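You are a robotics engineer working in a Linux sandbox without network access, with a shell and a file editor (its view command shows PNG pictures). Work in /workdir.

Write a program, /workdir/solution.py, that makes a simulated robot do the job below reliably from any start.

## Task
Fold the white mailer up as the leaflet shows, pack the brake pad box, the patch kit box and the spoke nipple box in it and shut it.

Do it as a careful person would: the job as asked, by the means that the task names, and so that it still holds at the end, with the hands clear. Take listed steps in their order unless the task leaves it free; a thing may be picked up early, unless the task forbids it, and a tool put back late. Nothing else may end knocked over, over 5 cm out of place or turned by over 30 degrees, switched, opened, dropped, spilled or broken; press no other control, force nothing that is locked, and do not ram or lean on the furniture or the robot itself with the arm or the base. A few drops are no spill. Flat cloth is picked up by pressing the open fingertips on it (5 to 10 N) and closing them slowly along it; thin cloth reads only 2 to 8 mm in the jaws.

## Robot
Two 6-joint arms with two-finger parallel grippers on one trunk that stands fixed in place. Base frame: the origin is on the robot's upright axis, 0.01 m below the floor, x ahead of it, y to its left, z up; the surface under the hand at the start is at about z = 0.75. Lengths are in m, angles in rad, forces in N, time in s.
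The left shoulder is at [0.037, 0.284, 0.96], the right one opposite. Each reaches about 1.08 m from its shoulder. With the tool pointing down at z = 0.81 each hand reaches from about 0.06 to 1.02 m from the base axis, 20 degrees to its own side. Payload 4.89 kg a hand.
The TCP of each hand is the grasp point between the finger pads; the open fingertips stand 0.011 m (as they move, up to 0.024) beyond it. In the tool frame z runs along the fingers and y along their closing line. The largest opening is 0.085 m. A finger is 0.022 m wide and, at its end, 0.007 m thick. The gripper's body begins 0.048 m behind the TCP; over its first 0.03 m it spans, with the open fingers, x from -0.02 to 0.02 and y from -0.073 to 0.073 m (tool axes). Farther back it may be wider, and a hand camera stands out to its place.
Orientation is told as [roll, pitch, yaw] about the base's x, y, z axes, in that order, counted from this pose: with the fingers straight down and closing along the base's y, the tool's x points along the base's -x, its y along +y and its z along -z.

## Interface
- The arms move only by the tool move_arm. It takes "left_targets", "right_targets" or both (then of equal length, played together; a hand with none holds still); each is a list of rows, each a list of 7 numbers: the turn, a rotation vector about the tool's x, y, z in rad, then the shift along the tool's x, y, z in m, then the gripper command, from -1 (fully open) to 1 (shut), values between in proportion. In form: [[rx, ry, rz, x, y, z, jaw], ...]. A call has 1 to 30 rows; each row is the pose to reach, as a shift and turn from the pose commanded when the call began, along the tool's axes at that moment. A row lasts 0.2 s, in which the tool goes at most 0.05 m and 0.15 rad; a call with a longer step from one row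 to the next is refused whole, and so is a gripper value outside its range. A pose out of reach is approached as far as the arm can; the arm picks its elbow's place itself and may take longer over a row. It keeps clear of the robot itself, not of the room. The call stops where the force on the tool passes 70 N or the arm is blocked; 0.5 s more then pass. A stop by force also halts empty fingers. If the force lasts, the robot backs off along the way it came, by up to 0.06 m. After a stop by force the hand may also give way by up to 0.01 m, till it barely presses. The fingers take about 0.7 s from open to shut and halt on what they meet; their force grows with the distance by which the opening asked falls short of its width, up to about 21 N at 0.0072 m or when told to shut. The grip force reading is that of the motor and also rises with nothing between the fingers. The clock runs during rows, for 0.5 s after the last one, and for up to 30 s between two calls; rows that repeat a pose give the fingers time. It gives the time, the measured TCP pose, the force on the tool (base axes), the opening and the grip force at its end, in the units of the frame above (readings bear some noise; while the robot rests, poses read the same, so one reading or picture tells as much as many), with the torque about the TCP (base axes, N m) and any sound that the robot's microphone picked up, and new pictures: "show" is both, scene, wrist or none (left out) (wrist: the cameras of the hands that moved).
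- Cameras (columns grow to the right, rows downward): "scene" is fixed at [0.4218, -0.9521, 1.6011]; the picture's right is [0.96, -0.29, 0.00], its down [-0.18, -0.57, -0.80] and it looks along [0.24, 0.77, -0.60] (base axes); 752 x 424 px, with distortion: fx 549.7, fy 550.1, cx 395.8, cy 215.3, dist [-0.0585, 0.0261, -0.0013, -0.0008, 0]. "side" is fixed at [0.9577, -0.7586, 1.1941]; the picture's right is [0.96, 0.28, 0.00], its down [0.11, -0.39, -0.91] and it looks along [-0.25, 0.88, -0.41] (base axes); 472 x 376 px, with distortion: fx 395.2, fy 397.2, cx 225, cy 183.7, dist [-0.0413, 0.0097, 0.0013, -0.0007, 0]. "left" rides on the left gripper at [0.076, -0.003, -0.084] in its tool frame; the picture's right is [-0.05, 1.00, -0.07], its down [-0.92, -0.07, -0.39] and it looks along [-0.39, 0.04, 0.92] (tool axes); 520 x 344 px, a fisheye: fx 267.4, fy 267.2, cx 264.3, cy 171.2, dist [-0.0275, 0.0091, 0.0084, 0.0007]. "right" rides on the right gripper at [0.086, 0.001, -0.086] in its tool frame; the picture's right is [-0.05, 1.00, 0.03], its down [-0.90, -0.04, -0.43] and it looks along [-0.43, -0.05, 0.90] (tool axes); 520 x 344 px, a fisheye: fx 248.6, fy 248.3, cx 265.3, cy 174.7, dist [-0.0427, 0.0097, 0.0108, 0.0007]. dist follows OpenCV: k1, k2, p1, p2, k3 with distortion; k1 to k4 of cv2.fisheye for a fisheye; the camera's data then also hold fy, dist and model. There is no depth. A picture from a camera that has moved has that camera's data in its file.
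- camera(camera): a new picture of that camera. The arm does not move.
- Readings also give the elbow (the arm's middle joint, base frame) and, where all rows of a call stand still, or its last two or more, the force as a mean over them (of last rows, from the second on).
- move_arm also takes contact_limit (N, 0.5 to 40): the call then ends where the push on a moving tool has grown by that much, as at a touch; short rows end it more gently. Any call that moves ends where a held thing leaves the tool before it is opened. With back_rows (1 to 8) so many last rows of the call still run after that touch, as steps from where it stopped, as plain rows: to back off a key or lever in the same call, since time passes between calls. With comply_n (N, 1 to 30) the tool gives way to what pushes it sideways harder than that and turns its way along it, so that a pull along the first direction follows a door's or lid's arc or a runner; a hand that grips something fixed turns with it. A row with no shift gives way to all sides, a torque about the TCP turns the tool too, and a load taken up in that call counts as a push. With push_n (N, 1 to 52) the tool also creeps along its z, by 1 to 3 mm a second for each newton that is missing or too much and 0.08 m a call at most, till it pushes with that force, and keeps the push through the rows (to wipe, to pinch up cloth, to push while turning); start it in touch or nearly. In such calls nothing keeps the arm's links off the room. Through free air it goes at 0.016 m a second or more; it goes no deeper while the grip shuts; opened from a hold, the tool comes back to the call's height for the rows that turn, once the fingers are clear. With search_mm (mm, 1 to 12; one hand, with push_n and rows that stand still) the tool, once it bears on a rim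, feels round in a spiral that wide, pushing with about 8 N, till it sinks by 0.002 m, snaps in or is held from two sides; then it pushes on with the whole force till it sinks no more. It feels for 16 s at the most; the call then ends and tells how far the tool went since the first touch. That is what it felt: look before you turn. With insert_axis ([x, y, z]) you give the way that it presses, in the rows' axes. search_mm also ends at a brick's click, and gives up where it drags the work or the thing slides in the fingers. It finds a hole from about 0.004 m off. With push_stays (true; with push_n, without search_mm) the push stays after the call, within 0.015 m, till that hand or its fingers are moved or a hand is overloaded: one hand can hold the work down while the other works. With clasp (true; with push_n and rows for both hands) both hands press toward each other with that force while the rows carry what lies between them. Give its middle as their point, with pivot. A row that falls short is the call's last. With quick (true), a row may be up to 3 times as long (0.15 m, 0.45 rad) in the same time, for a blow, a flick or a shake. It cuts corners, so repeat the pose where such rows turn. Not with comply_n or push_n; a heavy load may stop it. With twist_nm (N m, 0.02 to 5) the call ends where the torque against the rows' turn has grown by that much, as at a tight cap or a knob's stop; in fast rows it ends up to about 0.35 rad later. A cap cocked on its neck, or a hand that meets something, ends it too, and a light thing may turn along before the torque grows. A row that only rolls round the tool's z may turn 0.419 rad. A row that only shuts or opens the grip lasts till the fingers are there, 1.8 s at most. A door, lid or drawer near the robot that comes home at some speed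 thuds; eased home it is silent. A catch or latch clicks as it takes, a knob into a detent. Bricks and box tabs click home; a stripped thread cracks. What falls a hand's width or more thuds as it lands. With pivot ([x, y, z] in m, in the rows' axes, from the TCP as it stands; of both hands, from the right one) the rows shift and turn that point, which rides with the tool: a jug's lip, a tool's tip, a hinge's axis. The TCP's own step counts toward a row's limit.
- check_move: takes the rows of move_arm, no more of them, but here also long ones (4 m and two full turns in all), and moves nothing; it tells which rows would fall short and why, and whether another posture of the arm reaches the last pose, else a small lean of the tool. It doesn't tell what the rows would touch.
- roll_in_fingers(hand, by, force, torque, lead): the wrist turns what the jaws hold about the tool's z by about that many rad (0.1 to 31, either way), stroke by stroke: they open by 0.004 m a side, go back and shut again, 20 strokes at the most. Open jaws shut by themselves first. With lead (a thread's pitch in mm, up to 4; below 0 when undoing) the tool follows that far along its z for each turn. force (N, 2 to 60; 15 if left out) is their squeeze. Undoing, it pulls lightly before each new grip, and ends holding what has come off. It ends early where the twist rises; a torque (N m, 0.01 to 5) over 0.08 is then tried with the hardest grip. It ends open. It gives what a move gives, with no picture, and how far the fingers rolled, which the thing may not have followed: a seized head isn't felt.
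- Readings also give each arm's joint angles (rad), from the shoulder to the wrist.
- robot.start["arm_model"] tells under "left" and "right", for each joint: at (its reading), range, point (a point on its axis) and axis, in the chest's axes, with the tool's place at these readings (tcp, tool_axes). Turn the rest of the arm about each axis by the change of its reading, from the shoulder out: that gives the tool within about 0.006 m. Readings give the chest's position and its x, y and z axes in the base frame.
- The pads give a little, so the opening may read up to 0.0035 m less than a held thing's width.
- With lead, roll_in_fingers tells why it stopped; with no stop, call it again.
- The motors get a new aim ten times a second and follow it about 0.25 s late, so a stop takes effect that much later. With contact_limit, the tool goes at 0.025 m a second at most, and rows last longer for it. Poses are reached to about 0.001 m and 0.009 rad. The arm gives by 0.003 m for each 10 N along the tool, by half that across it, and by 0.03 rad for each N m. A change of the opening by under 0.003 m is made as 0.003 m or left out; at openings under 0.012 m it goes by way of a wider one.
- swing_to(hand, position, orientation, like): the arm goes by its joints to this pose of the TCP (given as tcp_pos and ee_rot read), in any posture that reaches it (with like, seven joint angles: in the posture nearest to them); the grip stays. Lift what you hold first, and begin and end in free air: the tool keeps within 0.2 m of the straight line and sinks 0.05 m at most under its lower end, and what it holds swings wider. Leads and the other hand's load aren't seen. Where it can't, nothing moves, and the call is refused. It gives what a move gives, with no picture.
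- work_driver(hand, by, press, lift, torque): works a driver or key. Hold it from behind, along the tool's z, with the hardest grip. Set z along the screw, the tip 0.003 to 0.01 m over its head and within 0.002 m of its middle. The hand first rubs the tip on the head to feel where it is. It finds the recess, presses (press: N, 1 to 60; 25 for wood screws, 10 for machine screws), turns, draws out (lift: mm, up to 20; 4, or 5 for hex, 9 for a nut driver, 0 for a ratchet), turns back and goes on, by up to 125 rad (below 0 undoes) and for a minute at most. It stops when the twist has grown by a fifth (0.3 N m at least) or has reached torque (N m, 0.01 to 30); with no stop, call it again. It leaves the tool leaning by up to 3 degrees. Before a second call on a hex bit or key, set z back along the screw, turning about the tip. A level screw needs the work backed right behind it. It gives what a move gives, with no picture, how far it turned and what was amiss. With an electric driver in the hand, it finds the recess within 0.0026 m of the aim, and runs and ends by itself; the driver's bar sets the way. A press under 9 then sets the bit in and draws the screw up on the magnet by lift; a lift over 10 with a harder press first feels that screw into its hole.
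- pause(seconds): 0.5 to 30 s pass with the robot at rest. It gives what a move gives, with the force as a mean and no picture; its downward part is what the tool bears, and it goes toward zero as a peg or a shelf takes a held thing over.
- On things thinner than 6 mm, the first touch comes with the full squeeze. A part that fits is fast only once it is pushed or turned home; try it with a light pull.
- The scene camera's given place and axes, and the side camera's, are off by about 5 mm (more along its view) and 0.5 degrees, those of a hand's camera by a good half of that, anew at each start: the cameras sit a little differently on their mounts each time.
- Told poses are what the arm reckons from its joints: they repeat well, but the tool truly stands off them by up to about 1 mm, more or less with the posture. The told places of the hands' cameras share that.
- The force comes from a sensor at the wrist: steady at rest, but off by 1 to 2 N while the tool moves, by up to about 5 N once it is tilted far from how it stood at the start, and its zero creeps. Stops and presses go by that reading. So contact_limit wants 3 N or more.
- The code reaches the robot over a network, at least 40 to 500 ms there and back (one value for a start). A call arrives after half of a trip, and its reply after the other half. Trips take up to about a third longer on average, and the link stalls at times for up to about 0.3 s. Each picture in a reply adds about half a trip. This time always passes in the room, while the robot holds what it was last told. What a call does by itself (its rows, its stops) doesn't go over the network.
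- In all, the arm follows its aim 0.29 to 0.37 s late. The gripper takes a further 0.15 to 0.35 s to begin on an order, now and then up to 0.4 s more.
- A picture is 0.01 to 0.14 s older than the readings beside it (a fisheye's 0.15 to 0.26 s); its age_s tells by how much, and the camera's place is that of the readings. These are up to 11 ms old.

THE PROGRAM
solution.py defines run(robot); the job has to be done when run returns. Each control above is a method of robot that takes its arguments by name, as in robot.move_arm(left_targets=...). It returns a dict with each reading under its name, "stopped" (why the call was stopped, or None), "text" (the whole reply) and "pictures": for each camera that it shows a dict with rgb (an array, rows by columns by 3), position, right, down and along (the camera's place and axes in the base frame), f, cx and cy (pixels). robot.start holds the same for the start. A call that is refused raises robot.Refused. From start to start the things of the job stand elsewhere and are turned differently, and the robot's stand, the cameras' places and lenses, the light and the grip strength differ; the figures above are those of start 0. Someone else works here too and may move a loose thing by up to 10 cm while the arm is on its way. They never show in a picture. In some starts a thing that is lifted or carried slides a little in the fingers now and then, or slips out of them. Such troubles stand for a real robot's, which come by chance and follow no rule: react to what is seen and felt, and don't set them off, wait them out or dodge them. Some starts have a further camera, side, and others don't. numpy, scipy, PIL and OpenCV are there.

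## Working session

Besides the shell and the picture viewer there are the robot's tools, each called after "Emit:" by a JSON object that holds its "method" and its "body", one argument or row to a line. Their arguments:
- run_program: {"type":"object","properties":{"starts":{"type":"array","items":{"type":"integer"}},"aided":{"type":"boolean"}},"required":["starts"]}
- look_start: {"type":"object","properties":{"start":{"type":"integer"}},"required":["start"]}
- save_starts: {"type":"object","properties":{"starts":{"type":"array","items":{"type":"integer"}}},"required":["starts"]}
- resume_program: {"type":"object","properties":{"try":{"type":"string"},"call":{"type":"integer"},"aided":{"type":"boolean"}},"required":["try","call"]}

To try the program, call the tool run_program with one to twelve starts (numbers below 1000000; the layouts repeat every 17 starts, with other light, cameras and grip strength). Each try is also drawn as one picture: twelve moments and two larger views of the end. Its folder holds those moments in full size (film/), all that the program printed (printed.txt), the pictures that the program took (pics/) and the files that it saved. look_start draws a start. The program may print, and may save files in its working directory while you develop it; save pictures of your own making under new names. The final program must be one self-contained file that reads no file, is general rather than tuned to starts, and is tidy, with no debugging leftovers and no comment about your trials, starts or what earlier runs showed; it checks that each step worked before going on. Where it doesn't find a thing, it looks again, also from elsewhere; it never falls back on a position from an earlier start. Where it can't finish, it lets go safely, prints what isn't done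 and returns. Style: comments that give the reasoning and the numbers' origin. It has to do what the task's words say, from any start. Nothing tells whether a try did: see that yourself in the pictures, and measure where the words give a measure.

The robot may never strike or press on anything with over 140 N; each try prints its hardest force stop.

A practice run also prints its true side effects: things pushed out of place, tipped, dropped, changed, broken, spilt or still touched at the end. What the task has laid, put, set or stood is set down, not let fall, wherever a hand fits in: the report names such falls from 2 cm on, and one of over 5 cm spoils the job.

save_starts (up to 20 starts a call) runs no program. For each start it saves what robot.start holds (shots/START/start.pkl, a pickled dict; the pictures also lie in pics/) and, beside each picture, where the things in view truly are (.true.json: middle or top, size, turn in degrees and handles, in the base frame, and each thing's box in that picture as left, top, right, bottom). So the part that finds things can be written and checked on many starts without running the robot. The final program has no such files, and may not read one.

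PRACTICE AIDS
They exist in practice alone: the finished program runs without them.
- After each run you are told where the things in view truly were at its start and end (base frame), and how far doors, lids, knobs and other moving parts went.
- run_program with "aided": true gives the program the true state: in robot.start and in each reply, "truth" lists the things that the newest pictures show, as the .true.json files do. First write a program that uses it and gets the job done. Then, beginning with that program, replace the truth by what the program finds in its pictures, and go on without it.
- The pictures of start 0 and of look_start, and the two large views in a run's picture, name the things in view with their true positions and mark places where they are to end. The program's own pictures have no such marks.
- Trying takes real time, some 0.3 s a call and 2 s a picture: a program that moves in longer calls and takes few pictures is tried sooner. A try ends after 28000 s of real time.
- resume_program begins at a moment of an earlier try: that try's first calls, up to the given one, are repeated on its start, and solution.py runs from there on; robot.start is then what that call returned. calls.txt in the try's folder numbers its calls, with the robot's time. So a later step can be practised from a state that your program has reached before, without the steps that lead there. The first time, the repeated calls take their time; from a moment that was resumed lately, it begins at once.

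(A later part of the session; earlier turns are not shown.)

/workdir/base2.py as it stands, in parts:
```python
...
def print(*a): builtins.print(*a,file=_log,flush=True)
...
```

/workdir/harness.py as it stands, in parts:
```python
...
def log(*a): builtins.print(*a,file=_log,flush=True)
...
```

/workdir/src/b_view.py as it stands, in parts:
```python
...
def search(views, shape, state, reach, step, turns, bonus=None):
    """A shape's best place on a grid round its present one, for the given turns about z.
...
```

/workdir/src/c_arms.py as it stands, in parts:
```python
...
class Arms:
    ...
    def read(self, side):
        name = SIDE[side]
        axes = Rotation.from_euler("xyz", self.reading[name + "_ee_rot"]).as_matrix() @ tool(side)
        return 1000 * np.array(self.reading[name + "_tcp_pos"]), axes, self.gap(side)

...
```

```bash
cd /workdir; python3 - <<'E'
import glob,re
for f in sorted(glob.glob('runs/0[678][1-9]_*/log.txt')):
    if f[5:8] not in('069','078','081','083','085'): continue
    L=open(f).read().split('\n')
    gf={h:max([int(m[1]) for l in L if (m:=re.search(r' %s\[.* g[\d.]+/(\d+)'%h,l))]) for h in 'lr'}
    w=[re.search(r' d(\[.*?\])',l)[1] for l in L if 'LOOK' in l and 'bend_wing:' in l and 'rW=' in l][:1]
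    d=[re.search(r' d(\[.*?\])',l)[1] for l in L if 'LOOK' in l and 'shut_lid' in l and ' d[' in l][:1]
    p=[re.search(r' ([lr]\[.*) g',l)[1] for l in L if ' pin:' in l][-1:]
    print(f[5:-8].ljust(16),gf,' '.join(' '.join(x.split()).ljust(18) for x in w+d+p))
E
cat x9.txt; cat lb.py; cat mkx.py
```

```text
069_start123770  {'l': 53, 'r': 48} [-0.5 -0.1 0.2]    [ 0.3 -0.4 -0.1]   r[ 0.5 -95.3 68.4] F[-3.6 1.3 25.6]
069_start20      {'l': 74, 'r': 74} [-1.1 -0.2 0.1]    [-0.3 0.6 0.5]     r[ 1. -95.6 68.4] F[-2.5 0.2 24.7]
069_start202954  {'l': 34, 'r': 39} [-0.7 0.4 -0. ]    [0.1 0.2 0. ]      r[ 0.3 -95.3 67.2] F[-2.3 0.8 25.4]
069_start27      {'l': 82, 'r': 82} [ 0.2 -0.3 0.2]    [ 0.1 0.6 -0. ]    r[ 0.8 -95.5 67.5] F[-3.2 1.3 24.5]
069_start31      {'l': 93, 'r': 88} [-0.5 0.7 0.1]     [ 0.7 -0.3 0.3]    r[ 0.5 -96. 67.9] F[-5.7 -0.2 24.5]
069_start382480  {'l': 42, 'r': 38} [-0.3 -0.7 0.1]    [ 1.1 0.4 -0.2]    r[ 0.2 -95.7 66.9] F[-3.7 -1.6 26.7]
069_start400941  {'l': 19, 'r': 20} r[ 0.6 -161.9 7.3] F[-4.7 -1.7 37.9]
069_start58557   {'l': 86, 'r': 81} [-0.1 0.4 0.2]     [-1. 1.6 1.3]      r[ 0.4 -95.6 67.4] F[-4.7 -2.3 27. ]
069_start691173  {'l': 32, 'r': 28} [-0.3 0.2 -0. ]    [-0.1 0.5 0.2]     r[ 1.3 -96. 67.6] F[-2.9 1.2 25.4]
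069_start779321  {'l': 45, 'r': 40} [-0.4 0.8 0.3]     [-15.8 58.4 18.6]  r[ 0.9 -95.6 67.9] F[-7.1 2.7 24.9]
069_start909846  {'l': 96, 'r': 91} [-0.6 -0.1 0.1]    [-0.1 0.1 0. ]     r[ 0.6 -95.9 66.9] F[-4.9 0.6 24.2]
069_start91285   {'l': 42, 'r': 44} [-0.2 0. -0.1]     [-0.2 0.5 0. ]     r[ -0. -95.8 67.5] F[-7.7 -2.1 24.8]
078_start170006  {'l': 82, 'r': 82} [ 0.6 -0.3 -0.2]   [0.5 0.6 0.1]      r[ 1. -96. 68.] F[-3.6 1.5 24.9]
078_start202954  {'l': 39, 'r': 38} [ 0.2 -0.8 -0.2]   [0. 2.8 0.6]       r[ -0.1 -95. 66.5] F[-5.4 -0.3 24.7]
078_start340014  {'l': 35, 'r': 38} [ 1.5 -2.7 -0.3]   [0.5 0.6 0.1]      r[ -0.1 -95.5 65.8] F[-2.1 0.9 23.9]
078_start400941  {'l': 20, 'r': 19} [ 0.4 -0.1 -0.6]   [0.3 1.3 0.1]      r[ 0.7 -95.6 66.4] F[-3.9 1.6 25.3]
078_start473880  {'l': 20, 'r': 20} [ 0.8 -0.1 -0.1]   [-0.4 1.6 0.3]     r[ 0.6 -95.1 68.3] F[-3.2 1.9 24.3]
078_start474454  {'l': 90, 'r': 90} [1.9 0.3 0.2]      [0.9 2.7 0.3]      r[ 0.4 -95.4 67.1] F[-6.4 0.2 26.4]
078_start488369  {'l': 22, 'r': 22} [ 0. -1.9 -0.5]    [0.4 0.9 0.3]      r[ 1. -95.1 69.1] F[-3.4 2.4 24.6]
078_start510009  {'l': 49, 'r': 44} [ 1. 0.7 -0.2]     [-0.7 0.5 0.3]     r[ 0.1 -95.6 68.8] F[-6.2 -0.7 26.7]
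078_start587063  {'l': 37, 'r': 37} [ 1.1 -0.2 0.1]    [0.1 1.3 0.7]      r[ 1.4 -96.2 66.9] F[-2.6 0.3 25. ]
078_start680012  {'l': 37, 'r': 40} [ 1.1 -0.4 -0.3]   [-0.5 2.2 0.6]     r[ 0.6 -95.9 66.3] F[-1.8 -0.5 23.6]
078_start898585  {'l': 92, 'r': 91} [ 1. -0.3 -0.3]    [ 0.5 1.4 -0.1]    r[ 0.6 -95.2 66.7] F[-6.4 -3.1 25.9]
078_start907896  {'l': 22, 'r': 20} [ 0.4 0.6 -0.1]    [-0.4 1.2 0.3]     r[ 0.9 -95.3 66.2] F[-2.4 0.5 24. ]
081_start13794   {'l': 40, 'r': 37} [-1.1 0.6 -0.5]    [0.7 0.8 0.3]      r[ 1.2 -95.8 66.9] F[-2.2 1.4 24.4]
081_start160568  {'l': 31, 'r': 31} [ 1.1 0.3 -0.1]    [1. 1.3 0.5]       r[ -0.5 -95.6 66.5] F[-6.5 -1.3 24.6]
081_start301379  {'l': 26, 'r': 25} [ 1.4 -1.5 -0.3]   [-0.1 1.5 0. ]     r[ 0.9 -96.1 66.6] F[-3.3 -0.7 26.3]
081_start307028  {'l': 20, 'r': 21} [ 1. 0.6 -0.1]     [0.1 1.1 0.4]      r[ 0.1 -95.5 67.1] F[-4.1 1.2 24.7]
081_start391391  {'l': 79, 'r': 80} [ 0.8 -0.4 -0.3]   [-0.1 0.4 0.4]     r[ -0. -96.2 68.2] F[-5.4 -0.7 26.2]
081_start419218  {'l': 48, 'r': 43} [1.6 0.6 0. ]      [-1.3 1.3 0. ]     r[ 0.3 -95.8 67.1] F[-5.8 -1.5 25.1]
081_start426891  {'l': 43, 'r': 43} [ 1.1 -0. -0.3]    [-0. 1.9 0.1]      r[ 0.8 -96.2 66.8] F[-1.4 -0.2 24.3]
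081_start530417  {'l': 36, 'r': 32} [ 0.4 -0.2 -0.2]   [-1.1 0.9 0.5]     r[ 0.8 -95.9 67.1] F[-3.8 -2. 26.5]
081_start539304  {'l': 21, 'r': 21} [ 1.6 0.1 -0.2]    [0.6 2.7 0.1]      r[ 1.4 -95.6 66.7] F[-2.5 -0.3 23.9]
081_start591216  {'l': 40, 'r': 37} [ 0.4 0.7 -0.5]    [ 1.6 0.3 -0.7]    r[ 0.5 -96.2 67.2] F[-4.1 3.5 26.6]
081_start734200  {'l': 64, 'r': 64} [ 1.6 -0.8 0.2]    [0.2 1. 0.3]       r[ 1.2 -95.2 67.7] F[-4.9 2.7 26.2]
081_start744156  {'l': 28, 'r': 28} [ 0.1 0.1 -0.1]    [ 0.3 1.3 -0.1]    r[ 0.2 -96.5 67.3] F[-5.9 -0.7 25.2]
083_start115813  {'l': 85, 'r': 84} [ 0.6 -0.5 -0.3]   [-0.4 0.5 0.7]     r[ 0.1 -95.4 68. ] F[-4.7 1.9 26.1]
083_start159729  {'l': 85, 'r': 85} [-0.3 -0.5 0.1]    [-0.1 0.5 0.3]     r[ -0.2 -95.7 67.2] F[-4.4 -2.2 26.6]
083_start438604  {'l': 22, 'r': 22} [ 0.8 -1.2 -0. ]   [ 0.3 0.8 -0.1]    r[ 1.5 -95.5 68.8] F[-1.4 -2.3 26.7]
083_start529409  {'l': 50, 'r': 50} [ 0.9 -0.8 -0.2]   [-0.6 1.5 0.4]     r[ 0.4 -95.8 67.5] F[-4.6 0.6 24.2]
083_start55331   {'l': 82, 'r': 81} [ 1.3 -1.4 -0.3]   [-1.1 2. 0.4]      r[ -0. -95.9 67. ] F[-3.5 0.8 24.4]
083_start569779  {'l': 27, 'r': 32} [ 0.7 -0.8 -0.3]   [-0.4 -1. 0.1]     r[ 0.4 -95.5 67.2] F[-1.5 1.3 24.7]
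083_start957076  {'l': 37, 'r': 39} [ 1.2 -0.2 -0.1]   [-0.8 2.1 -0. ]    r[ 0.2 -95.6 67.1] F[-3.9 -1.5 25.4]
083_start971522  {'l': 48, 'r': 48} [ 0.2 -0.6 -0.8]   [-0.2 0.9 0.5]     r[ 0.8 -95.1 66.9] F[-4.3 -2.7 26. ]
085_start371869  {'l': 86, 'r': 86} [-2. -9.4 -0.1]    [-63.1 56.9 22.4]  r[ 1.3 -97.1 68.1] F[-2.7 -4.4 22.4]
085_start529855  {'l': 93, 'r': 88} [ 0. 1.2 -0.4]     [ 0.1 -0.4 -0.2]   r[ 0.9 -95.6 67.5] F[-2.7 1.1 24.1]
085_start561940  {'l': 74, 'r': 69} [-0.4 -9.6 1.2]    [-5.7 9.9 0.4]     r[ 0.5 -96.7 66.9] F[-3.3 -1.6 25.1]
s=-1
robot.camera(camera='right')
def st(): return ' '.join(f"{SPY.T['white mailer '+LONG[k]]['now']:.1f}" for k in('back','lid','right wing'))
def rel():
    m={**j.mailer,**{k:SPY.T['white mailer '+LONG[k]]['now'] for k in('back','lid','right wing')},'x':0,'y':0,'z':0,'yaw':0}
    _,A,o=mailer_parts(m)['right wing']; t,R,g=a.to_mailer(*a.read(s))
    return A.T@(t+s*42.5*R[:,1]-11*R[:,0]-o)
radius=162.5; first=22; spoke=radius-3.4; _,axes,gap=a.pose(s)
centre=a.pose(s)[0]-spoke*(X*cos(first)+UP*sin(first))
for ang in (22,22.5,23,23.5,24,24.5,25,25.5,26,27,28,29,30,32):
    a.move(s,[(centre+spoke*(X*cos(ang)+UP*sin(ang)),axes,gap)],hold=2); log('RESULT',ang,a.force(s),st(),rel(),[round(np.degrees(x),1) for x in a.reading['right_joint angles'][:5]])
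import re,sys
out=[]
for l in open(f'runs/{sys.argv[1]}/log.txt').read().split('\n'):
    l=re.sub(r' +',' ',l).replace('[ ','[').replace('array','').replace('np.float64','')
    if 'travel' in l or 'LOOK' in l: continue
    if l.startswith(' BOX'): out[-1]=re.split(r' (white|brake|patch|spoke)',out[-1])[0]+l[4:]
    else: out.append(re.sub(r'^\S+ \S+:\d+','',l)[:110])
print('\n'.join(out))
# builds x9.txt: a copy of lift_edge whose arc is replaced by TAIL (argv[1] file), plus driver (argv[2] file)
import sys,textwrap
s=open('src/d_job.py').read()
f=s[s.index('    def lift_edge'):s.index('        arms.move(s, [arc(first + (90')]
open('x9.txt','w').write(textwrap.dedent(f)+textwrap.indent(open(sys.argv[1]).read(),'    ')+open(sys.argv[2]).read())
```

```bash
cd /workdir && wc -l src/*.py && cat src/d_job.py
```

```text
  164 src/a_geom.py
  311 src/b_view.py
  196 src/c_arms.py
  907 src/d_job.py
 1578 total
# ---------------------------------------------------------------- the job

def insist(what, act, done, tries=5):
    """Acts until the check is met. act is told which try it is, counted from 0."""
    for attempt in range(tries):
        if done():
            return
        act(attempt)
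    if not done():
        raise GiveUp(what + " didn't work")


class Bench:
    """What is known of the things on the table, and the moves that all steps share.

    Throughout, s is the side of the hand that acts, and -s that of the other one.
    """

    def __init__(self, robot):
        self.robot, self.arms = robot, Arms(robot)
        self.mounts = {s: np.zeros(6) for s in SIDE}    # how each hand's camera is off
        self.whites = {}                                # the card's colour in each camera
        # The middle of the region in which the flat blank is looked for.
        self.mailer = {**dict.fromkeys(PANELS, 0.0), "x": 550, "y": 0, "z": 742, "yaw": 0}
        self.cartons, self.sizes = dict.fromkeys(CARTONS), dict.fromkeys(CARTONS)

    def view(self, side):
        picture = self.robot.camera(camera=SIDE[side])["pictures"][SIDE[side]]
        return View(picture, side, self.mounts[side], self.arms.blocks(side))

    def adopt(self, state):
        """Takes this as the mailer's state, and so as the frame of all further moves."""
        self.mailer = state
        # The soft pads first bear on a surface 0.8 mm below where the pictures put it.
        self.arms.origin = vec(state["x"], state["y"], state["z"] - 0.8)
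        self.arms.frame = about(UP, state["yaw"])

    def on(self, panel, point, angle=None):
        """Where a point of the flat blank is now, or would be with its panel at this angle."""
        state = {**self.mailer, "x": 0, "y": 0, "z": 0, "yaw": 0}
        if angle is not None:
            state[panel] = angle
        _, axes, origin = mailer_parts(state)[panel]
        return origin + axes @ point

    def aloft(self, point, axes):
        """A pose for looking. It goes by the robot's axes, however the mailer is turned."""
        return self.arms.frame.T @ point, self.arms.frame.T @ axes, OPEN

    def park(self, s, *way):
        """Out of the other hand's way, with the whole mailer in view."""
        self.arms.travel(s, [*way, self.aloft(vec(-40, s * 200, 190), tool(s, out=25, spin=60))])

    def look(self, s, expected=None):
        """Measures the mailer from the hand's parking place.

        expected: {panel: (least, likely, greatest angle)} for the folds just worked.
        """
        expected = expected or {}
        state = {**self.mailer, **{name: angles[1] for name, angles in expected.items()}}
        ranges = {name: angles[::2] for name, angles in expected.items()}
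        self.park(s)
        views = [self.view(s)]
        fit = track_mailer(views, state, ranges)
        # A fold comes out within 10 degrees as a rule, and a panel that is seen edge-on can be
        # mistaken. So before a surprise is believed, it is looked at from above as well.
        if fit is None or any(abs(fit[name] - state[name]) > 15 for name in ranges):
            self.arms.travel(s, [self.aloft(vec(-10, s * 110, 280), tool(s, out=15, spin=80))])
            fit = track_mailer(views + [self.view(s)], state, ranges)
            self.park(s)
        if fit is None:
            raise GiveUp("the mailer can't be made out")
        self.adopt(fit)

    def find_blank(self):
        """Finds the flat blank, and uses it as a chart to calibrate both hand cameras."""
        for x in (None, 400, 550):      # from where the hands stand, then from high over the table
            if x:
                self.adopt({**self.mailer, "x": 550, "y": 0, "yaw": 0})
                for s in SIDE:
                    self.mounts[s][:] = 0
                    self.arms.travel(s, [(vec(x - 550, s * 170, 330), tool(s), OPEN)])
            views = [self.view(s) for s in SIDE]
            state = search(views, mailer_parts, self.mailer, 260, 10, span(-60, 60, 3.3))
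            if self.calibrate(views, state) and self.calibrate(self.circle(), self.mailer):
                return
        raise GiveUp("the mailer can't be found")

    def circle(self):
        """Views from ways far apart, which tell a camera's error from the blank's place."""
        views = []
        for s in SIDE:
            self.park(s)
        for s in SIDE:
            for y, spin in ((50, 110), (20, -45)):
                self.arms.travel(s, [(vec(20, s * y, 140), tool(s, spin=spin), OPEN)])
                views.append(self.view(s))
            self.park(s)
            views.append(self.view(s))
        return views

    def calibrate(self, views, state):
        """Fits the blank and the cameras' mounts together; tells whether all views agree."""
        state = refine(views, mailer_parts, state, dict(x=20, y=20, z=15, yaw=5),
                       widths=(6, 4, 2.5, 1.5, 1, 1), calibrate=True)
        parts = mailer_parts(state)
        results = [match([view], parts) for view in views]
        if quality(views, parts) < 0.3 or any(total < 0.25 * count - 10 for total, count in results):
            return False
        self.adopt(state)
        spots = np.array(list(product(span(-40, 200, 20), span(-70, 70, 20), [3])))
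        for view in views:
            cells = view.cell(view.project(spots @ self.arms.frame.T + self.arms.origin))
            self.whites[view.hand] = np.median(view.rgb[cells], axis=0) + 1
        return True

    def local(self, carton):
        """A carton's x, y and turn in the mailer's frame; the turn between -90 and 90."""
        x, y, _ = self.arms.frame.T @ (vec(carton["x"], carton["y"], 0) - self.arms.origin)
        return x, y, (carton["yaw"] - self.mailer["yaw"] + 90) % 180 - 90

    def inside(self, carton):
        x, y, _ = self.local(carton)
        return abs(x) < HALF_DEPTH and abs(y) < HALF_WIDTH - BOARD

    def level(self, point):
        """The height of what a carton at this point lies on: the mailer's floor or the table."""
        inside = point is not None and self.inside(dict(x=point[0], y=point[1], yaw=0))
        return self.mailer["z"] + BOARD * inside

    def spot(self, s, names, view=None):
        """Looks for cartons from where the hand is; tells whether all of them were seen."""
        view = view or self.view(s)
        for name in names:
            self.cartons[name] = find_carton(view, self.whites[s], name, self.level,
                                             self.cartons[name], self.sizes[name])
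        return all(self.cartons[name] for name in names)

    def survey(self, names):
        """Looks over the table from one place after another until these cartons are found."""
        # The blank's side walls reach out 230 mm, so the first look is just beyond them.
        places = list(product(((20, 290), (-20, 40), (150, 290), (-90, 290), (20, 420)), SIDE))
        while missing := [name for name in names if not self.cartons[name]]:
            if not places:
                raise GiveUp("the " + " and the ".join(missing) + " can't be found")
            (x, y), s = places.pop(0)
            pose = self.aloft(vec(x, s * y, 260), tool(s))
            if self.arms.reaches(s, [pose]):
                self.arms.travel(s, [self.arms.pose(s, 70 * UP), pose])
                self.spot(s, missing)
                self.park(s, self.aloft(vec(-40, s * 200, 260), tool(s)))

    def handy(self, poses, first):
        """The side whose arm reaches all of poses(side), the first one by preference."""
        return next((s for s in (first, -first) if self.arms.reaches(s, poses(s))), first)

    def pin(self, s, pose, force):
        """Holds the mailer down with the fingertips, from a pose just over it."""
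        self.arms.go(s, [(pose[0] + 60 * UP, *pose[1:])], within=5)
        self.arms.go(s, [pose], step=20, within=5)
        self.arms.press(s, force)

    def hold_front(self, s):
        """Pinches the front wall, leaning outward to leave the room over the box free."""
        arms, tip, axes = self.arms, vec(-57, s * 22, 38), tool(s, out=35, spin=90)
        if np.linalg.norm(arms.tip(s) - tip) < 5:
            return
        for _ in range(3):
            arms.go(s, [backed((tip, axes, 40), 90)], within=5)
            arms.go(s, [(tip, axes, 40)])
            if arms.pinch(s):
                # Card that is clamped between a hard pinch and the table chatters, so lift it a little.
                arms.move(s, [(tip + vec(0.7, 0, 1.5), axes, 0)], hold=1)
                return
            self.let_go(s, 40)
            self.look(s, {"front": (40, self.mailer["front"], 100)})
        raise GiveUp("taking hold of the front wall didn't work")

    def hold_side(self, s):
        """Two fingertips on a side wall's outer edge hold the box and leave the lid its way.

        The hand leans out only as far as the flap needs, since slanting fingertips wedge the
        box away. The jaws are open against their stops, where they can't sway under the load.
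        """
        self.pin(s, (vec(0, s * 96, 72), tool(s, out=23, spin=90), OPEN), 26)

    def let_go(self, s, gap=None):
        """Ends a hold. It rises first, so as not to drag the mailer while the arm unloads."""
        if gap:
            self.arms.grip(s, gap)
        lifted = self.arms.pose(s, 12 * UP)
        self.arms.travel(s, [lifted, backed(lifted, 45)], step=20)


class Folder(Bench):
    """Steps 2 to 5 of the leaflet: walls, ears, side walls and their rolled inner walls.

    A crease keeps a bit over half of the angle that it was bent by. So a panel that was lifted
    to square settles at 30 to 45 degrees, which lets a finger get behind it, and a fold that
    has to stand square by itself is bent by 150 degrees or more.
    """

    def lift_edge(self, s, crease, out, radius, pad, push, force, shrink):
        """Raises a flat panel, under which no finger fits, by friction on its cut edge.

        A pad pushes the edge toward the crease and follows the edge's arc up to square.
        crease: a point of it; out: from there to the edge; push: the way the pad pushes;
        pad(point, angle): the pose that touches this point; shrink: what the panel bows by.
        """
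        arms, start = self.arms, crease + radius * out - 5 * push
        # Coming from over the panel, the finger nudges aside a carton that lies in its place.
        arms.travel(s, [pad(start - 20 * out + 70 * UP)])
        arms.go(s, [pad(start + reach * out + 10 * UP) for reach in (-20, -20, -5, 6, 6, 0)], step=20)
        zero = arms.force(s)

        def height():
            return arms.tip(s)[2] - pad(start)[0][2]

        # The fingertip has to ride on the table, or it slips over the 3 mm edge.
        if arms.feel(s, [pad(start - 1.5 * UP)], step=3, limit=3) and height() > 7:
            return arms.travel(s, [arms.pose(s, 70 * UP)])
        for _ in range(4):
            load = (arms.force(s) - zero)[2]
            if load > 1.5:
                break
            arms.move(s, [arms.pose(s, 0.35 * (load - 3) * UP)], hold=2)
        if height() < -2.5:             # beyond the table's edge, so go by the pictures
            arms.go(s, [pad(start + 0.7 * UP)], within=0.6)
        low = height()

        def bear_on():
            for _ in range(6):
                felt = arms.force(s) - zero
                missing = force + felt @ push + 0.4 * max(felt[2], 0)    # less the table's friction
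                if missing < 1:
                    break
                arms.move(s, [arms.pose(s, min(3, 0.3 + missing / 2.5) * push)], hold=2)

        if arms.move(s, [arms.pose(s, 6 * push)], step=1, hold=2):      # a stop frees the holder too
            return arms.travel(s, [arms.pose(s, 70 * UP + 10 * out)])
        bear_on()
        # Leaving the table upsets the push, so it is set once more 2 mm up.
        arms.move(s, [arms.pose(s, (2 + 0.5 * max((arms.force(s) - zero)[2], 0)) * UP)], step=1, hold=2)
        if (zero - arms.force(s)) @ push > force / 4:
            bear_on()
        first = np.degrees((height() - low) / radius)
        spoke = radius - 0.4 * force                                 # arms give 0.4 mm per N
        touch = start + arms.pose(s)[0] - pad(start)[0]
        centre = touch - spoke * (out * cos(first) + UP * sin(first))

        def arc(angle):
            length = spoke - shrink * min(1, angle / 30)
            return pad(centre + length * (out * cos(angle) + UP * sin(angle)), angle)

        arms.move(s, [arc(first + (90 - first) * k * k) for k in span(0.02, 1, 0.025)], hold=2)
        arms.move(s, [arc(a) for a in span(85, 50, 7)])              # ease it back
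        away = 15 * (out * cos(50) + UP * sin(50))
        arms.travel(s, [arms.pose(s, away), arms.pose(s, away + 35 * UP)], step=15)

    @staticmethod
    def wing_pad(s, point, angle=0):
        """The open jaws, with the inner corner of the far pad at the rear edge of a wing.

        That corner slips off a stiff blank as the edge tilts. So once there is room, the pad
        dips its outer side 5 mm below the card, and then turns till that side bears instead.
        """
        dip, swing = np.interp(angle, (3, 9), (0, 14)), np.interp(angle, (9, 15), (10, 24))
        axes = tool(s, out=dip, near=-2.5, spin=90, swing=swing)
        relief = 2 * HALF_PAD * max(sin(swing - WING_SLANT), 0) * X
        return point + relief - axes @ (-HALF_PAD, s * OPEN / 2, 0), axes, OPEN

    def lift_back(self, s, attempt):
        """The back wall comes up with the lid, which is lifted by its wing.

        The wing's rear edge is met 164.4 mm from the crease. That resists with 1 to 2.5 N
        there, which a push of 6.5 N carries by friction.
        """
        self.pin(-s, (vec(-20, s * 25, 9), tool(-s, out=30, spin=90), 0), 30)
        self.lift_edge(s, vec(HALF_DEPTH, s * 92, 0), X, 164.4, partial(self.wing_pad, s),
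                       vec(-cos(WING_SLANT), -s * sin(WING_SLANT), 0), 6.5 + attempt % 3, shrink=-0.5)
        self.let_go(-s)
        self.look(s, {"back": (0, 35, 50), "lid": (-10, 1, 25)})

    def behind_front(self, s, y, angle):
        """The side of the shut fingers on the front wall's outside, 13 mm past its edge.
        They are clear of the thumb notch if y is more than 17 mm off the middle."""
        point = self.on("front", vec(-108, y, -FACE), angle) - HALF_PAD * X
        return point + (angle < 90) * 13 * vec(-cos(angle), 0, sin(angle) - 1), tool(s), 0

    def lift_front(self, s):
        """The front wall is too short a lever for friction. So one hand tips the blank back by
        its lid, and presses it flat again with the other hand in the way of the front edge."""
        arms, back = self.arms, self.mailer["back"]

        def over(reach, angle):         # on the lid or on the floor, as they turn about the back crease
< truncated lines 302-627 >
...    if height:
                arms.go(s, [(pose[0] + height * UP, *pose[1:])], within=height / 15)
                if not self.spot(s, [name]):
                    return False
        arms.feel(s, [pose])
        size = {key: self.cartons[name][key] for key in ("length", "width")}
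        held = arms.tip(s)[2] < 10 and self.squeeze(s, size["width"])
        self.sizes[name] = size if held else None
        return held

    def place(self, s, name, side, room):
        """Carries the held carton in over the side wall and sets it down by touch.

        side: LEFT, RIGHT or 0 for the middle; room: how far from the middle its inner edge
        is to lie. The hand is too wide to stand near a wall, so there it leans 20 degrees
        toward the middle and sets the carton on that edge.
        """
        arms, width = self.arms, self.cartons[name]["width"]
        tip, axes, gap = arms.pose(s)
        square = tool(s, near=np.degrees(np.arccos(min(1, -axes[2, 2]))))
        path = [(tip + 30 * UP, axes, gap)]
        if tip[0] > 0:                              # round the lid's wing
            path += [(vec(tip[0], s * max(s * tip[1], 255), 35), axes, gap),
                     (vec(0, s * 255, 35), square, gap)]
        lean = about(X, 20 * side)
        # 3 mm behind the middle, since the flap is to come down inside the front wall.
        goal = vec(3, side * room, BOARD) + lean @ vec(0, side * width / 2, tip[2])
        path += [(vec(0, s * 160, 90), square, gap), (vec(3, 0, 90), square, gap)]
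        if arms.move(s, path, step=25, hold=1, laden=True):     # it slipped: lower what may be left
            arms.feel(s, [arms.pose(s, (tip - arms.tip(s)) * UP)])
            return
        arms.anchor(s)
        arms.move(s, [(goal + 80 * UP, lean @ square, gap)])
        arms.feel(s, [(goal - 1.5 * UP, lean @ square, gap)], limit=3.5)
        if arms.tip(s)[2] > goal[2] + 22:           # caught on a wall: back to the table for a new hold
            arms.move(s, [(goal + 80 * UP, lean @ square, gap)] + path[::-1], step=25)
            arms.feel(s, [(tip, axes, gap)])

    def release(self, s):
        """Opens the jaws just enough to come free, and rises."""
        arms = self.arms
        arms.grip(s, min(arms.pose(s)[2] + 7, OPEN))
        rise = max(98 - arms.pose(s)[0][2], 0) * UP
        arms.travel(s, [arms.pose(s, 0.2 * rise), arms.pose(s, rise)], step=15)

    def shove(self, s, name, goal):
        """Slides a carton to an x and y, with the shut fingers pressing lightly on its top."""
        arms, carton, axes = self.arms, self.cartons[name], tool(s, near=8)
        x, y, _ = self.local(carton)
        top = vec(x, y - 6 * np.sign(y), carton["z"] + carton["height"] - self.mailer["z"])
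        arms.go(s, [(top + 110 * UP, axes, 0)] * 4 + [(top + 8 * UP, axes, 0)])
        arms.feel(s, [(top - 5 * UP, axes, 0)], step=1, limit=3.5)
        down = -0.8 * UP        # some 2 N, since the hand has eased off after the touch
        arms.move(s, [arms.pose(s, down), arms.pose(s, down + (goal[0] - x, goal[1] - y, 0))], step=3, hold=1)
        arms.travel(s, [arms.pose(s, 90 * UP), arms.pose(s, 110 * UP, OPEN)])

    def clearing(self, s, name):
        """A place near a carton that leaves the fingers more room."""
        place, obstacles = vec(*self.local(self.cartons[name])[:2]), self.obstacles(name)[:, :2]
        return max((place + 40 * vec(cos(angle), sin(angle)) for angle in range(0, 360, 20)),
                   key=lambda p: min(np.linalg.norm(obstacles - p, axis=1).min(), 90)
                   - 0.2 * np.linalg.norm(p - (0, s * 250)))

    def fetch(self, name, side, room):
        """Brings one carton into the tray, whatever happens to it on the way."""
        s = None
        for _ in range(9):      # each round begins with where the carton was last seen
            self.survey([name])
            carton = self.cartons[name]
            nearer = LEFT if self.local(carton)[1] > 0 else RIGHT
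            if s and (s != nearer or self.inside(carton)):
                self.park(s)
            if self.inside(carton):
                return
            s = nearer
            if self.grasp_pose(s, name) is None:
                self.shove(s, name, self.clearing(s, name))
            else:
                if self.pick(s, name):
                    self.place(s, name, side, room)
                self.release(s)
            over_tray = np.abs(self.arms.tip(s)[:2]).max() < 90
            if not (self.inspect if over_tray else self.spot)(s, [name]):
                self.park(s)
        raise GiveUp(f"packing the {name} didn't work")

    def in_the_way(self, carton, side, room):
        """Whether a carton lies where the flap, a wing or the last carton has to come down.
        The limits give the flap 3 mm of play, and the wings 1 mm."""
        x, y, _ = self.outline(carton_parts(carton)).T
        return x.min() < -49 or np.abs(y).max() > 79.5 or (side and (side * y).min() < room - 4)

    def pack(self):
        # The outer two leave room for the last carton, and for a finger to open on either side.
        room = list(self.cartons.values())[-1]["width"] / 2 + FINGER + 4.5
        for name, side in zip(CARTONS, (LEFT, RIGHT, 0)):
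            self.fetch(name, side, room)
            s = side or RIGHT
            for _ in range(2):
                carton = self.cartons[name]
                if carton and self.in_the_way(carton, side, room):
                    # Shut fingers on the side wall, to the front of the wing that is still flat.
                    self.pin(-s, (vec(-20, -s * 96, 72), tool(-s, out=23, spin=90), 0), 26)
                    self.shove(s, name, (3, side * (room - 1 + carton["width"] / 2)))
                    self.let_go(-s)
                    self.park(-s)
                    self.inspect(s, [name])
                    self.park(s)


class Shutter(Bench):
    """Steps 6 and 7 of the leaflet: wings and flap bent, lid shut with the flap inside."""

    @staticmethod
    def on_lid(opening, point):
        """A point given from the lid's hinge, x out of its top and z along it, with the lid
        open by this angle."""
        return vec(HALF_DEPTH + 0.5, 0, WALL + FACE) + about(Y, opening - 90) @ point

    def opening(self):
        """The lid's angle against the level."""
        return 180 - self.mailer["back"] - self.mailer["lid"]

    def flap_grip(self, s, opening, angle, gap=0):
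        """Jaws astride the flap that is bent by this angle, the tips 15 mm from its crease."""
        tip = self.on_lid(opening, vec(0, s * 25, LID) + about(Y, -angle) @ (15 * UP))
        return tip, about(Y, opening - 90 - angle) @ tool(s, out=30, spin=90), gap

    def bend_flap(self, s):
        """Bends the flap by 120 degrees only: its spring against the front wall is all that
        keeps the lid shut. The lid tips back meanwhile to keep the wrist off the table."""
        arms, opening = self.arms, self.opening()
        start = self.flap_grip(s, opening, self.mailer["flap"], 40)
        arms.go(s, [arms.pose(s, 90 * UP), backed(start, 75)], within=5)
        arms.go(s, [start])
        if arms.pinch(s):
            arms.move(s, [self.flap_grip(s, opening + (128 - opening) * a / 120, a)
                          for a in span(self.mailer["flap"], 120, 7)], hold=3)
            arms.move(s, [self.flap_grip(s, 128 - 38 * k, 120 - 54 * k) for k in span(0, 1, 0.12)])
        arms.grip(s, 30)
        arms.travel(s, [backed(arms.pose(s), 65)])
        self.look(s, {"lid": (-30, -8, 10), "flap": (0, 63, 90)})

    def bend_wing(self, s, attempt):
        """Turns a wing inward by its tip, then folds it onto the lid between the jaws."""
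        arms, name = self.arms, SIDE[s] + " wing"
        # The other wing is in the way at the side while flat, and at the front once it is bent.
        by_front = self.mailer[SIDE[-s] + " wing"] < 60
        (self.hold_front if by_front else self.hold_side)(-s)
        self.look(s, {"lid": (-30, self.mailer["lid"], 15)})
        lid = about(Y, self.opening() - 90)
        crease = self.on_lid(self.opening(), vec(0, s * HALF_LID, 48))
        out, inward, axes, gap = s * Y, -lid[:, 0], lid @ tool(s, out=62, spin=90), 42

        def way(angle):
            return out * cos(angle) + inward * sin(angle)

        def pinching(angle, gap=0):     # the tips 15 mm from the crease
            return crease + 15 * way(angle), about(np.cross(out, inward), angle) @ axes, gap

        def pushing(angle):             # the back of the front finger on the wing's outside
            touch = crease + 42 * way(angle) - FACE * way(angle + 90)
            return touch - (gap / 2 + FINGER) * inward + 5 * out, axes, gap

        def astride(depth, gap):        # the rear finger stays on the lid's outside
            return crease - depth * out + (gap / 2 - 3) * inward, axes, gap

        arms.travel(s, [(vec(40, s * 220, 200), tool(s, out=50, spin=90), 40)])
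        if self.mailer[name] < 30:
            arms.go(s, [backed(pinching(0, 40), 75), pinching(0, 40)])
            arms.grip(s, 0)
            arms.move(s, [pinching(a) for a in span(0, 85, 7)], hold=2)
            arms.move(s, [pinching(a) for a in span(85, 48, 7)])
            arms.grip(s, 30)
            arms.travel(s, [backed(pinching(48, 30), 65)])
        arms.go(s, [backed(pushing(20), 30), pushing(25)])
        arms.move(s, [pushing(a) for a in span(30, 95, 7)])
        # A last gap of 15 mm bends it by 163 degrees, from which it springs back to square.
        arms.move(s, [astride(*p) for p in ((15, 40), (28, 36), (36, 26), (38, 15))],
                  step=5, hold=4 + 5 * attempt)
        # The jaws open wider than the wing is long, or it wedges between them like a barb.
        arms.move(s, [astride(38, 72)], step=4, hold=1)
        arms.travel(s, [backed(arms.pose(s), 90)], step=10)
        self.let_go(-s, 35 if by_front else None)
        self.park(-s)
        self.look(s, {"lid": (-30, self.mailer["lid"], 10), name: (0, 91, 108)})

    def bend_wings(self):
        """A wing's rounded rear edge leads it into the tray, if it is within 10 degrees of square."""
        for s in SIDE:
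            name = SIDE[s] + " wing"
            self.look(s, {name: (0, self.mailer[name], 108)})
            insist("bending the " + name, partial(self.bend_wing, s), lambda: self.mailer[name] > 83)

    def pressing(self, s, opening, setback, near=-6, gap=62):
        """Open jaws with the rear fingertip on the lid, this far back from its front edge."""
        point = self.on_lid(opening, vec(FACE, 0, LID - setback))
        return point - gap / 2 * vec(cos(near), 0, sin(near)), tool(s, near=near, spin=90), gap

    def close_lid(self, s):
        """Forks the corner of lid and flap with open jaws. The rear finger lowers the lid, and
        the front one tucks the flap under, so that its tip clears the front wall."""
        arms, gap = self.arms, 52

        def pressing(opening, setback, near=0, gap=gap):
            return self.pressing(s, opening, setback, near, gap)

        def forking(opening, angle):    # the front finger 28 mm down the flap
            across, _, along = about(Y, -angle) @ vec(FACE, 0, 28) - FACE * X
            slant = np.degrees(np.arcsin(-across / gap))
            return pressing(opening, gap * cos(slant) - along, slant - opening)

        opening = self.opening()
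        start = pressing(opening + 5, 13, gap=OPEN)
        arms.go(s, [arms.pose(s, 70 * UP), backed(start, 90), start])
        lowering = [pressing(a, np.interp(a, (38, 85), (26, 13)), np.interp(a, (38, 70), (-9, 0)), OPEN)
                    for a in span(opening, 38, 5)]
        if arms.feel(s, lowering, limit=12):    # the lid takes 2 N, so a wing has caught on a wall
            return arms.travel(s, [arms.pose(s, 90 * UP)], step=10)
        arms.move(s, [pressing(38, 26, -9, g) for g in span(OPEN, gap, 1.5)], hold=2)
        # The tip passes the wall with the lid 31 degrees open, if bent by more than 106.
        arms.move(s, [forking(38, a) for a in span(self.mailer["flap"], 116, 4)])
        arms.move(s, [forking(a, np.interp(a, (19, 26), (108, 116))) for a in span(38, 19, 2)])
        # The rear finger stays at its spot, for a sliding one would drag the box along.
        setback = 50.6
        arms.move(s, [pressing(19, setback, near, 59 - near / 2) for near in span(14, -6, 4)])
        self.press_lid(s, 19, setback, force=8)

    def press_lid(self, s, opening, setback, force):
        """Presses the lid home by touch, lets its crease settle, and leaves it gently."""
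        self.arms.feel(s, [self.pressing(s, a, setback) for a in span(opening, -6, 1.5)], limit=force)
        self.arms.wait(5)
        self.arms.travel(s, [self.arms.pose(s, 12 * UP)], step=2)
        self.arms.travel(s, [self.arms.pose(s, 70 * UP)], step=15)

    def shut_lid(self, s, attempt):
        if attempt and self.opening() > 75:     # it has sprung wide open again
            self.bend_wings()
        self.hold_side(-s)
        opening = self.opening()
        if opening > 30:
            self.close_lid(s)
        else:                           # the flap is inside already
            start = self.pressing(s, opening + 8, 12)
            self.arms.go(s, [backed(start, 70), start])
            self.press_lid(s, opening + 8, 12, 8 + 4 * attempt)
        self.let_go(-s)
        self.park(-s)
        self.look(s, {"lid": (-6, 90, 93), "flap": (5, 88, 110)})

    def shut(self):
        def flap_poses(s):
            return [backed(self.flap_grip(s, 100, 0), 75), self.flap_grip(s, 128, 120),
                    backed(self.flap_grip(s, 90, 66), 65)]

        s = self.handy(flap_poses, LEFT)
        self.hold_front(-s)
        self.look(s, {"lid": (-30, self.mailer["lid"], 15)})
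        insist("bending the flap", lambda _: self.bend_flap(s), lambda: self.mailer["flap"] > 45)
        self.let_go(-s, 35)
        self.park(-s)
        self.bend_wings()
        s = self.handy(lambda s: [(vec(45, s * 25, 250), tool(s, spin=90), OPEN)], LEFT)
        insist("shutting the lid", lambda attempt: self.shut_lid(s, attempt), lambda: self.opening() < 3)


class Job(Folder, Packer, Shutter):
    def withdraw(self):
        """Lets go of everything and raises both hands."""
        for s in SIDE:
            self.arms.anchor(s)
            self.arms.grip(s, min(self.arms.gap(s) + 15, OPEN))
            self.arms.feel(s, [backed(self.arms.pose(s), 100)], limit=20)


def run(robot):
    job = Job(robot)
    steps = [("finding the mailer", job.find_blank), ("folding it", job.fold_tray),
             ("packing it", job.pack), ("shutting it", job.shut)]
    for index, (_, step) in enumerate(steps):
        try:
            step()
        except (GiveUp, robot.Refused) as reason:
            print(f"Stopped, because {reason}. Not done:", ", ".join(name for name, _ in steps[index:]))
            job.withdraw()
            return
    print("The mailer is folded, packed and shut.")
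```

```bash
cd /workdir && cat src/c_arms.py && cat mk.py && cat ed.py
```

```text
# ---------------------------------------------------------------- moving

class GiveUp(Exception):
    """The job can't be carried on."""


def tool(side, out=0, near=0, spin=0, swing=0):
    """The tool's axes. With no angles it points down and closes along y, camera in front.

    spin rolls the camera toward the hand's own side (at 90 the jaws close along x), out
    leans the wrist to that side, near leans it to the front, swing turns all that about z.
    """
    return (about(UP, side * swing) @ about(Y, -near) @ about(X, -side * out)
            @ about(UP, -side * spin) @ np.diag([-1.0, 1, -1]))


def tip_length(gap):
    """How far the fingertips stand beyond the TCP: 11 mm open, 24 mm shut, on links of 57 mm."""
    return np.sqrt(57.15 ** 2 - (gap / 2 - 5) ** 2) - 32.9


def hand_boxes(gap):
    """Boxes round a hand, as two opposite corners in the tool's axes from the fingertips.
    The last two are its camera and its wrist."""
    # Half the size along x; y from and to; the height over the tips from and to.
    finger = [(12, gap / 2 - 1, gap / 2 + 9, 0, 40), (15, gap / 2 - 1, gap / 2 + 20, 38, 50),
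              (20, gap / 3, gap / 2 + 30, 48, 66), (21, 0, 66 + gap / 10, 66, 100)]
    boxes = [((-x, f * y0, -z0), (x, f * y1, -z1)) for x, y0, y1, z0, z1 in finger for f in (1, -1)]
    return np.array(boxes + [((-56, -45, -100), (105, 45, -150)), ((-60, -60, -150), (60, 60, -330))])


def touches(pose, points):
    """Whether a hand at this pose would touch any of the points."""
    tip, axes, gap = pose
    local = (points - tip) @ axes
    return any(((local > box.min(0)) & (local < box.max(0))).all(1).any() for box in hand_boxes(gap))


def backed(pose, distance):
    """A pose drawn back along the fingers."""
    tip, axes, gap = pose
    return tip - distance * axes[:, 2], axes, gap


class Arms:
    """Both arms. A pose is (point between the fingertips, tool axes, gap of the jaws),
    given in the mailer's frame."""

    def __init__(self, robot):
        self.robot, self.reading = robot, robot.start
        self.origin, self.frame = np.zeros(3), np.eye(3)
        self.clicks = 0                                 # as many as the microphone has picked up
        self.aims = {s: self.read(s) for s in SIDE}     # TCP, axes and gap, in the base frame

    def read(self, side):
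        name = SIDE[side]
        axes = Rotation.from_euler("xyz", self.reading[name + "_ee_rot"]).as_matrix() @ tool(side)
        return 1000 * np.array(self.reading[name + "_tcp_pos"]), axes, self.gap(side)

    def gap(self, side):
        return 1000 * self.reading[SIDE[side] + "_finger_gap"]

    def force(self, side):
        return self.frame.T @ self.reading[SIDE[side] + "_contact_force"]

    def to_mailer(self, tcp, axes, gap):
        tip = tcp + tip_length(gap) * axes[:, 2]
        return self.frame.T @ (tip - self.origin), self.frame.T @ axes, gap

    def to_base(self, tip, axes, gap):
        axes = self.frame @ axes
        return self.origin + self.frame @ tip - tip_length(gap) * axes[:, 2], axes, gap

    def tip(self, side):
        return self.to_mailer(*self.read(side))[0]

    def pose(self, side, shift=0, gap=None):
        """The pose last asked for, shifted or with another gap."""
        tip, axes, old_gap = self.to_mailer(*self.aims[side])
        return tip + shift, axes, old_gap if gap is None else gap

    def anchor(self, *sides):
        """Rows are relative, so reckoning on from the measured pose takes out the arm's error."""
        for side in sides:
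            self.aims[side] = (*self.read(side)[:2], self.aims[side][2])

    def rows(self, side, poses, step):
        """A path cut into rows of at most step mm and 7.5 degrees, inside a row's limits."""
        rows, (tip, axes, gap) = [], self.pose(side)
        for next_tip, next_axes, next_gap in poses:
            turn = Rotation.from_matrix(axes.T @ next_axes).as_rotvec(degrees=True)
            count = max(np.linalg.norm(next_tip - tip) / step, np.linalg.norm(turn) / 7.5, 1)
            for k in np.linspace(0, 1, int(np.ceil(count)) + 1)[1:]:
                rows.append(self.to_base(tip + k * (next_tip - tip), axes @ about(turn, k),
                                         gap + k * (next_gap - gap)))
            tip, axes, gap = next_tip, next_axes, next_gap
        return rows

    def targets(self, side, rows):
        """Rows as the robot takes them: turns and shifts from the pose last asked for."""
        start, start_axes, _ = self.aims[side]
        table = [[*Rotation.from_matrix(start_axes.T @ axes).as_rotvec(),
                  *start_axes.T @ (tcp - start) / 1000, np.clip(1 - 2 * gap / OPEN, -1, 1)]
                 for tcp, axes, gap in rows]
        return {SIDE[side] + "_targets": np.array(table).tolist()}

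    def reaches(self, side, poses):
        rows = [self.to_base(*pose) for pose in poses]
        return "fall short" not in self.robot.check_move(**self.targets(side, rows))["text"]

    def move(self, side, poses, step=40, hold=0, laden=False, **options):
        """Follows a path, then holds still for some rows. Gives why it stopped, or None.

        step: mm for each row of 0.2 s; laden: a carton is held; options: those of move_arm.
        """
        rows = self.rows(side, poses, step)
        rows += rows[-1:] * hold
        while rows:
            batch = rows[:30]       # the most that a call takes
            self.reading = self.robot.move_arm(**self.targets(side, batch), **options)
            self.clicks += str(self.reading.get("heard")).count("click")
            stopped = self.reading["stopped"]
            row = re.search(r"stopped in row (\d+)", self.reading["text"])
            done = min(int(row[1]), len(batch)) if row else len(batch)
            self.aims[side] = batch[done - 1]
            if stopped:
                self.anchor(*SIDE)
            elif "push_n" in options or self.shortfall(side) > 12:
                self.anchor(side)
            if stopped and (laden or "left the tool" not in self.reading["text"]):
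                return stopped
            rows = rows[done:]
            if stopped and rows:    # card that springs off a finger reads as a lost load: go on
                rows = self.rows(side, [self.to_mailer(*rows[0])], step) + rows[1:]
        return None

    def shortfall(self, side):
        """How far the tool is from its aim, beyond the 0.5 mm per N that arm and pads give."""
        distance = np.linalg.norm(self.read(side)[0] - self.aims[side][0])
        return distance - 0.5 * np.linalg.norm(self.force(side))

    def go(self, side, poses, step=40, within=1.5):
        """Moves through free air, and makes sure of having arrived."""
        for _ in range(3):
            if self.move(side, poses, step, hold=1):
                raise GiveUp(f"the {SIDE[side]} arm met something on its way")
            self.anchor(side)
            miss, poses = np.linalg.norm(self.pose(side)[0] - poses[-1][0]), poses[-1:]
            if miss < within:
                return
        if miss > within + 8:
            raise GiveUp(f"the {SIDE[side]} arm doesn't reach")

    def travel(self, side, poses, step=40):
        """Moves through free air to a place that needn't be hit exactly."""
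        self.go(side, poses, step, within=40)

    def feel(self, side, poses, step=5, limit=4):
        """Moves slowly, and tells whether a touch ended the move. The sensor's noise is 2 N."""
        return bool(self.move(side, poses, step, contact_limit=limit))

    def grip(self, side, gap):
        self.move(side, [self.pose(side, gap=gap)], hold=3)

    def pinch(self, side):
        """Shuts the jaws, and tells whether they hold one layer of card."""
        self.grip(side, 0)
        return abs(self.gap(side) - BOARD) < 2

    def press(self, side, force):
        """Presses straight down, and goes on pressing while the other hand works."""
        down = (self.aims[side][1].T @ -UP).tolist()
        self.move(side, [self.pose(side)], hold=4, push_n=force, push_stays=True, insert_axis=down)

    def wait(self, seconds):
        self.reading = self.robot.pause(seconds=seconds)

    def grip_force(self, side):
        """A mean, since one reading is off by 0.1 N with empty jaws and by 0.35 N under load."""
        forces = []
        while len(forces) < (8 if max(forces, default=0) > 0.3 else 2):
            self.wait(0.5)
            forces.append(self.reading[SIDE[side] + "_grip_force"])
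        return np.mean(forces)

    def blocks(self, viewer):
        """Blocks round the parts of the hands that a hand's camera can see, as point clouds."""
        clouds = []
        for side in SIDE:
            tcp, axes, gap = self.read(side)
            for box in hand_boxes(gap)[:-2 if side == viewer else None]:
                grid = np.array(list(product(*np.linspace(*box, 3).T)))
                clouds.append(tcp + (grid + tip_length(gap) * UP) @ axes.T)
        return clouds


# usage: mk.py final | mk.py T|V [run call "code"]
import sys,pickle,py_compile
src=''.join(open(f'src/{f}.py').read() for f in('a_geom','b_view','c_arms','d_job'))
if sys.argv[1]!='final':
    dv=open('dv.py').read(); ts=dv[dv.index('def truestate'):]
    src+=f"\nUSE_TRUTH={sys.argv[1]=='T'}; OFFSET=0; RESUME=None\n"+open('harness.py').read().replace('#TRUESTATE',ts)
    if len(sys.argv)>4:
        n=int(sys.argv[3]); src+=f"OFFSET={n}; RESUME={pickle.load(open(f'runs/{sys.argv[2]}/states.pkl','rb'))[n]!r}\n"
    if len(sys.argv)>2: src+="def main(robot):\n    j=Job(robot); a=j.arms\n"+''.join('    '+l+'\n' for l in sys.argv[-1].split('\n'))
open('solution.py','w').write(src); py_compile.compile('solution.py',doraise=True)
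def sub(f,a,b):
    f={'a':'src/a_geom.py','b':'src/b_view.py','c':'src/c_arms.py','d':'src/d_job.py','h':'harness.py'}.get(f,f)
    s=open(f).read(); assert s.count(a)==1,(f,a,s.count(a)); open(f,'w').write(s.replace(a,b))
```

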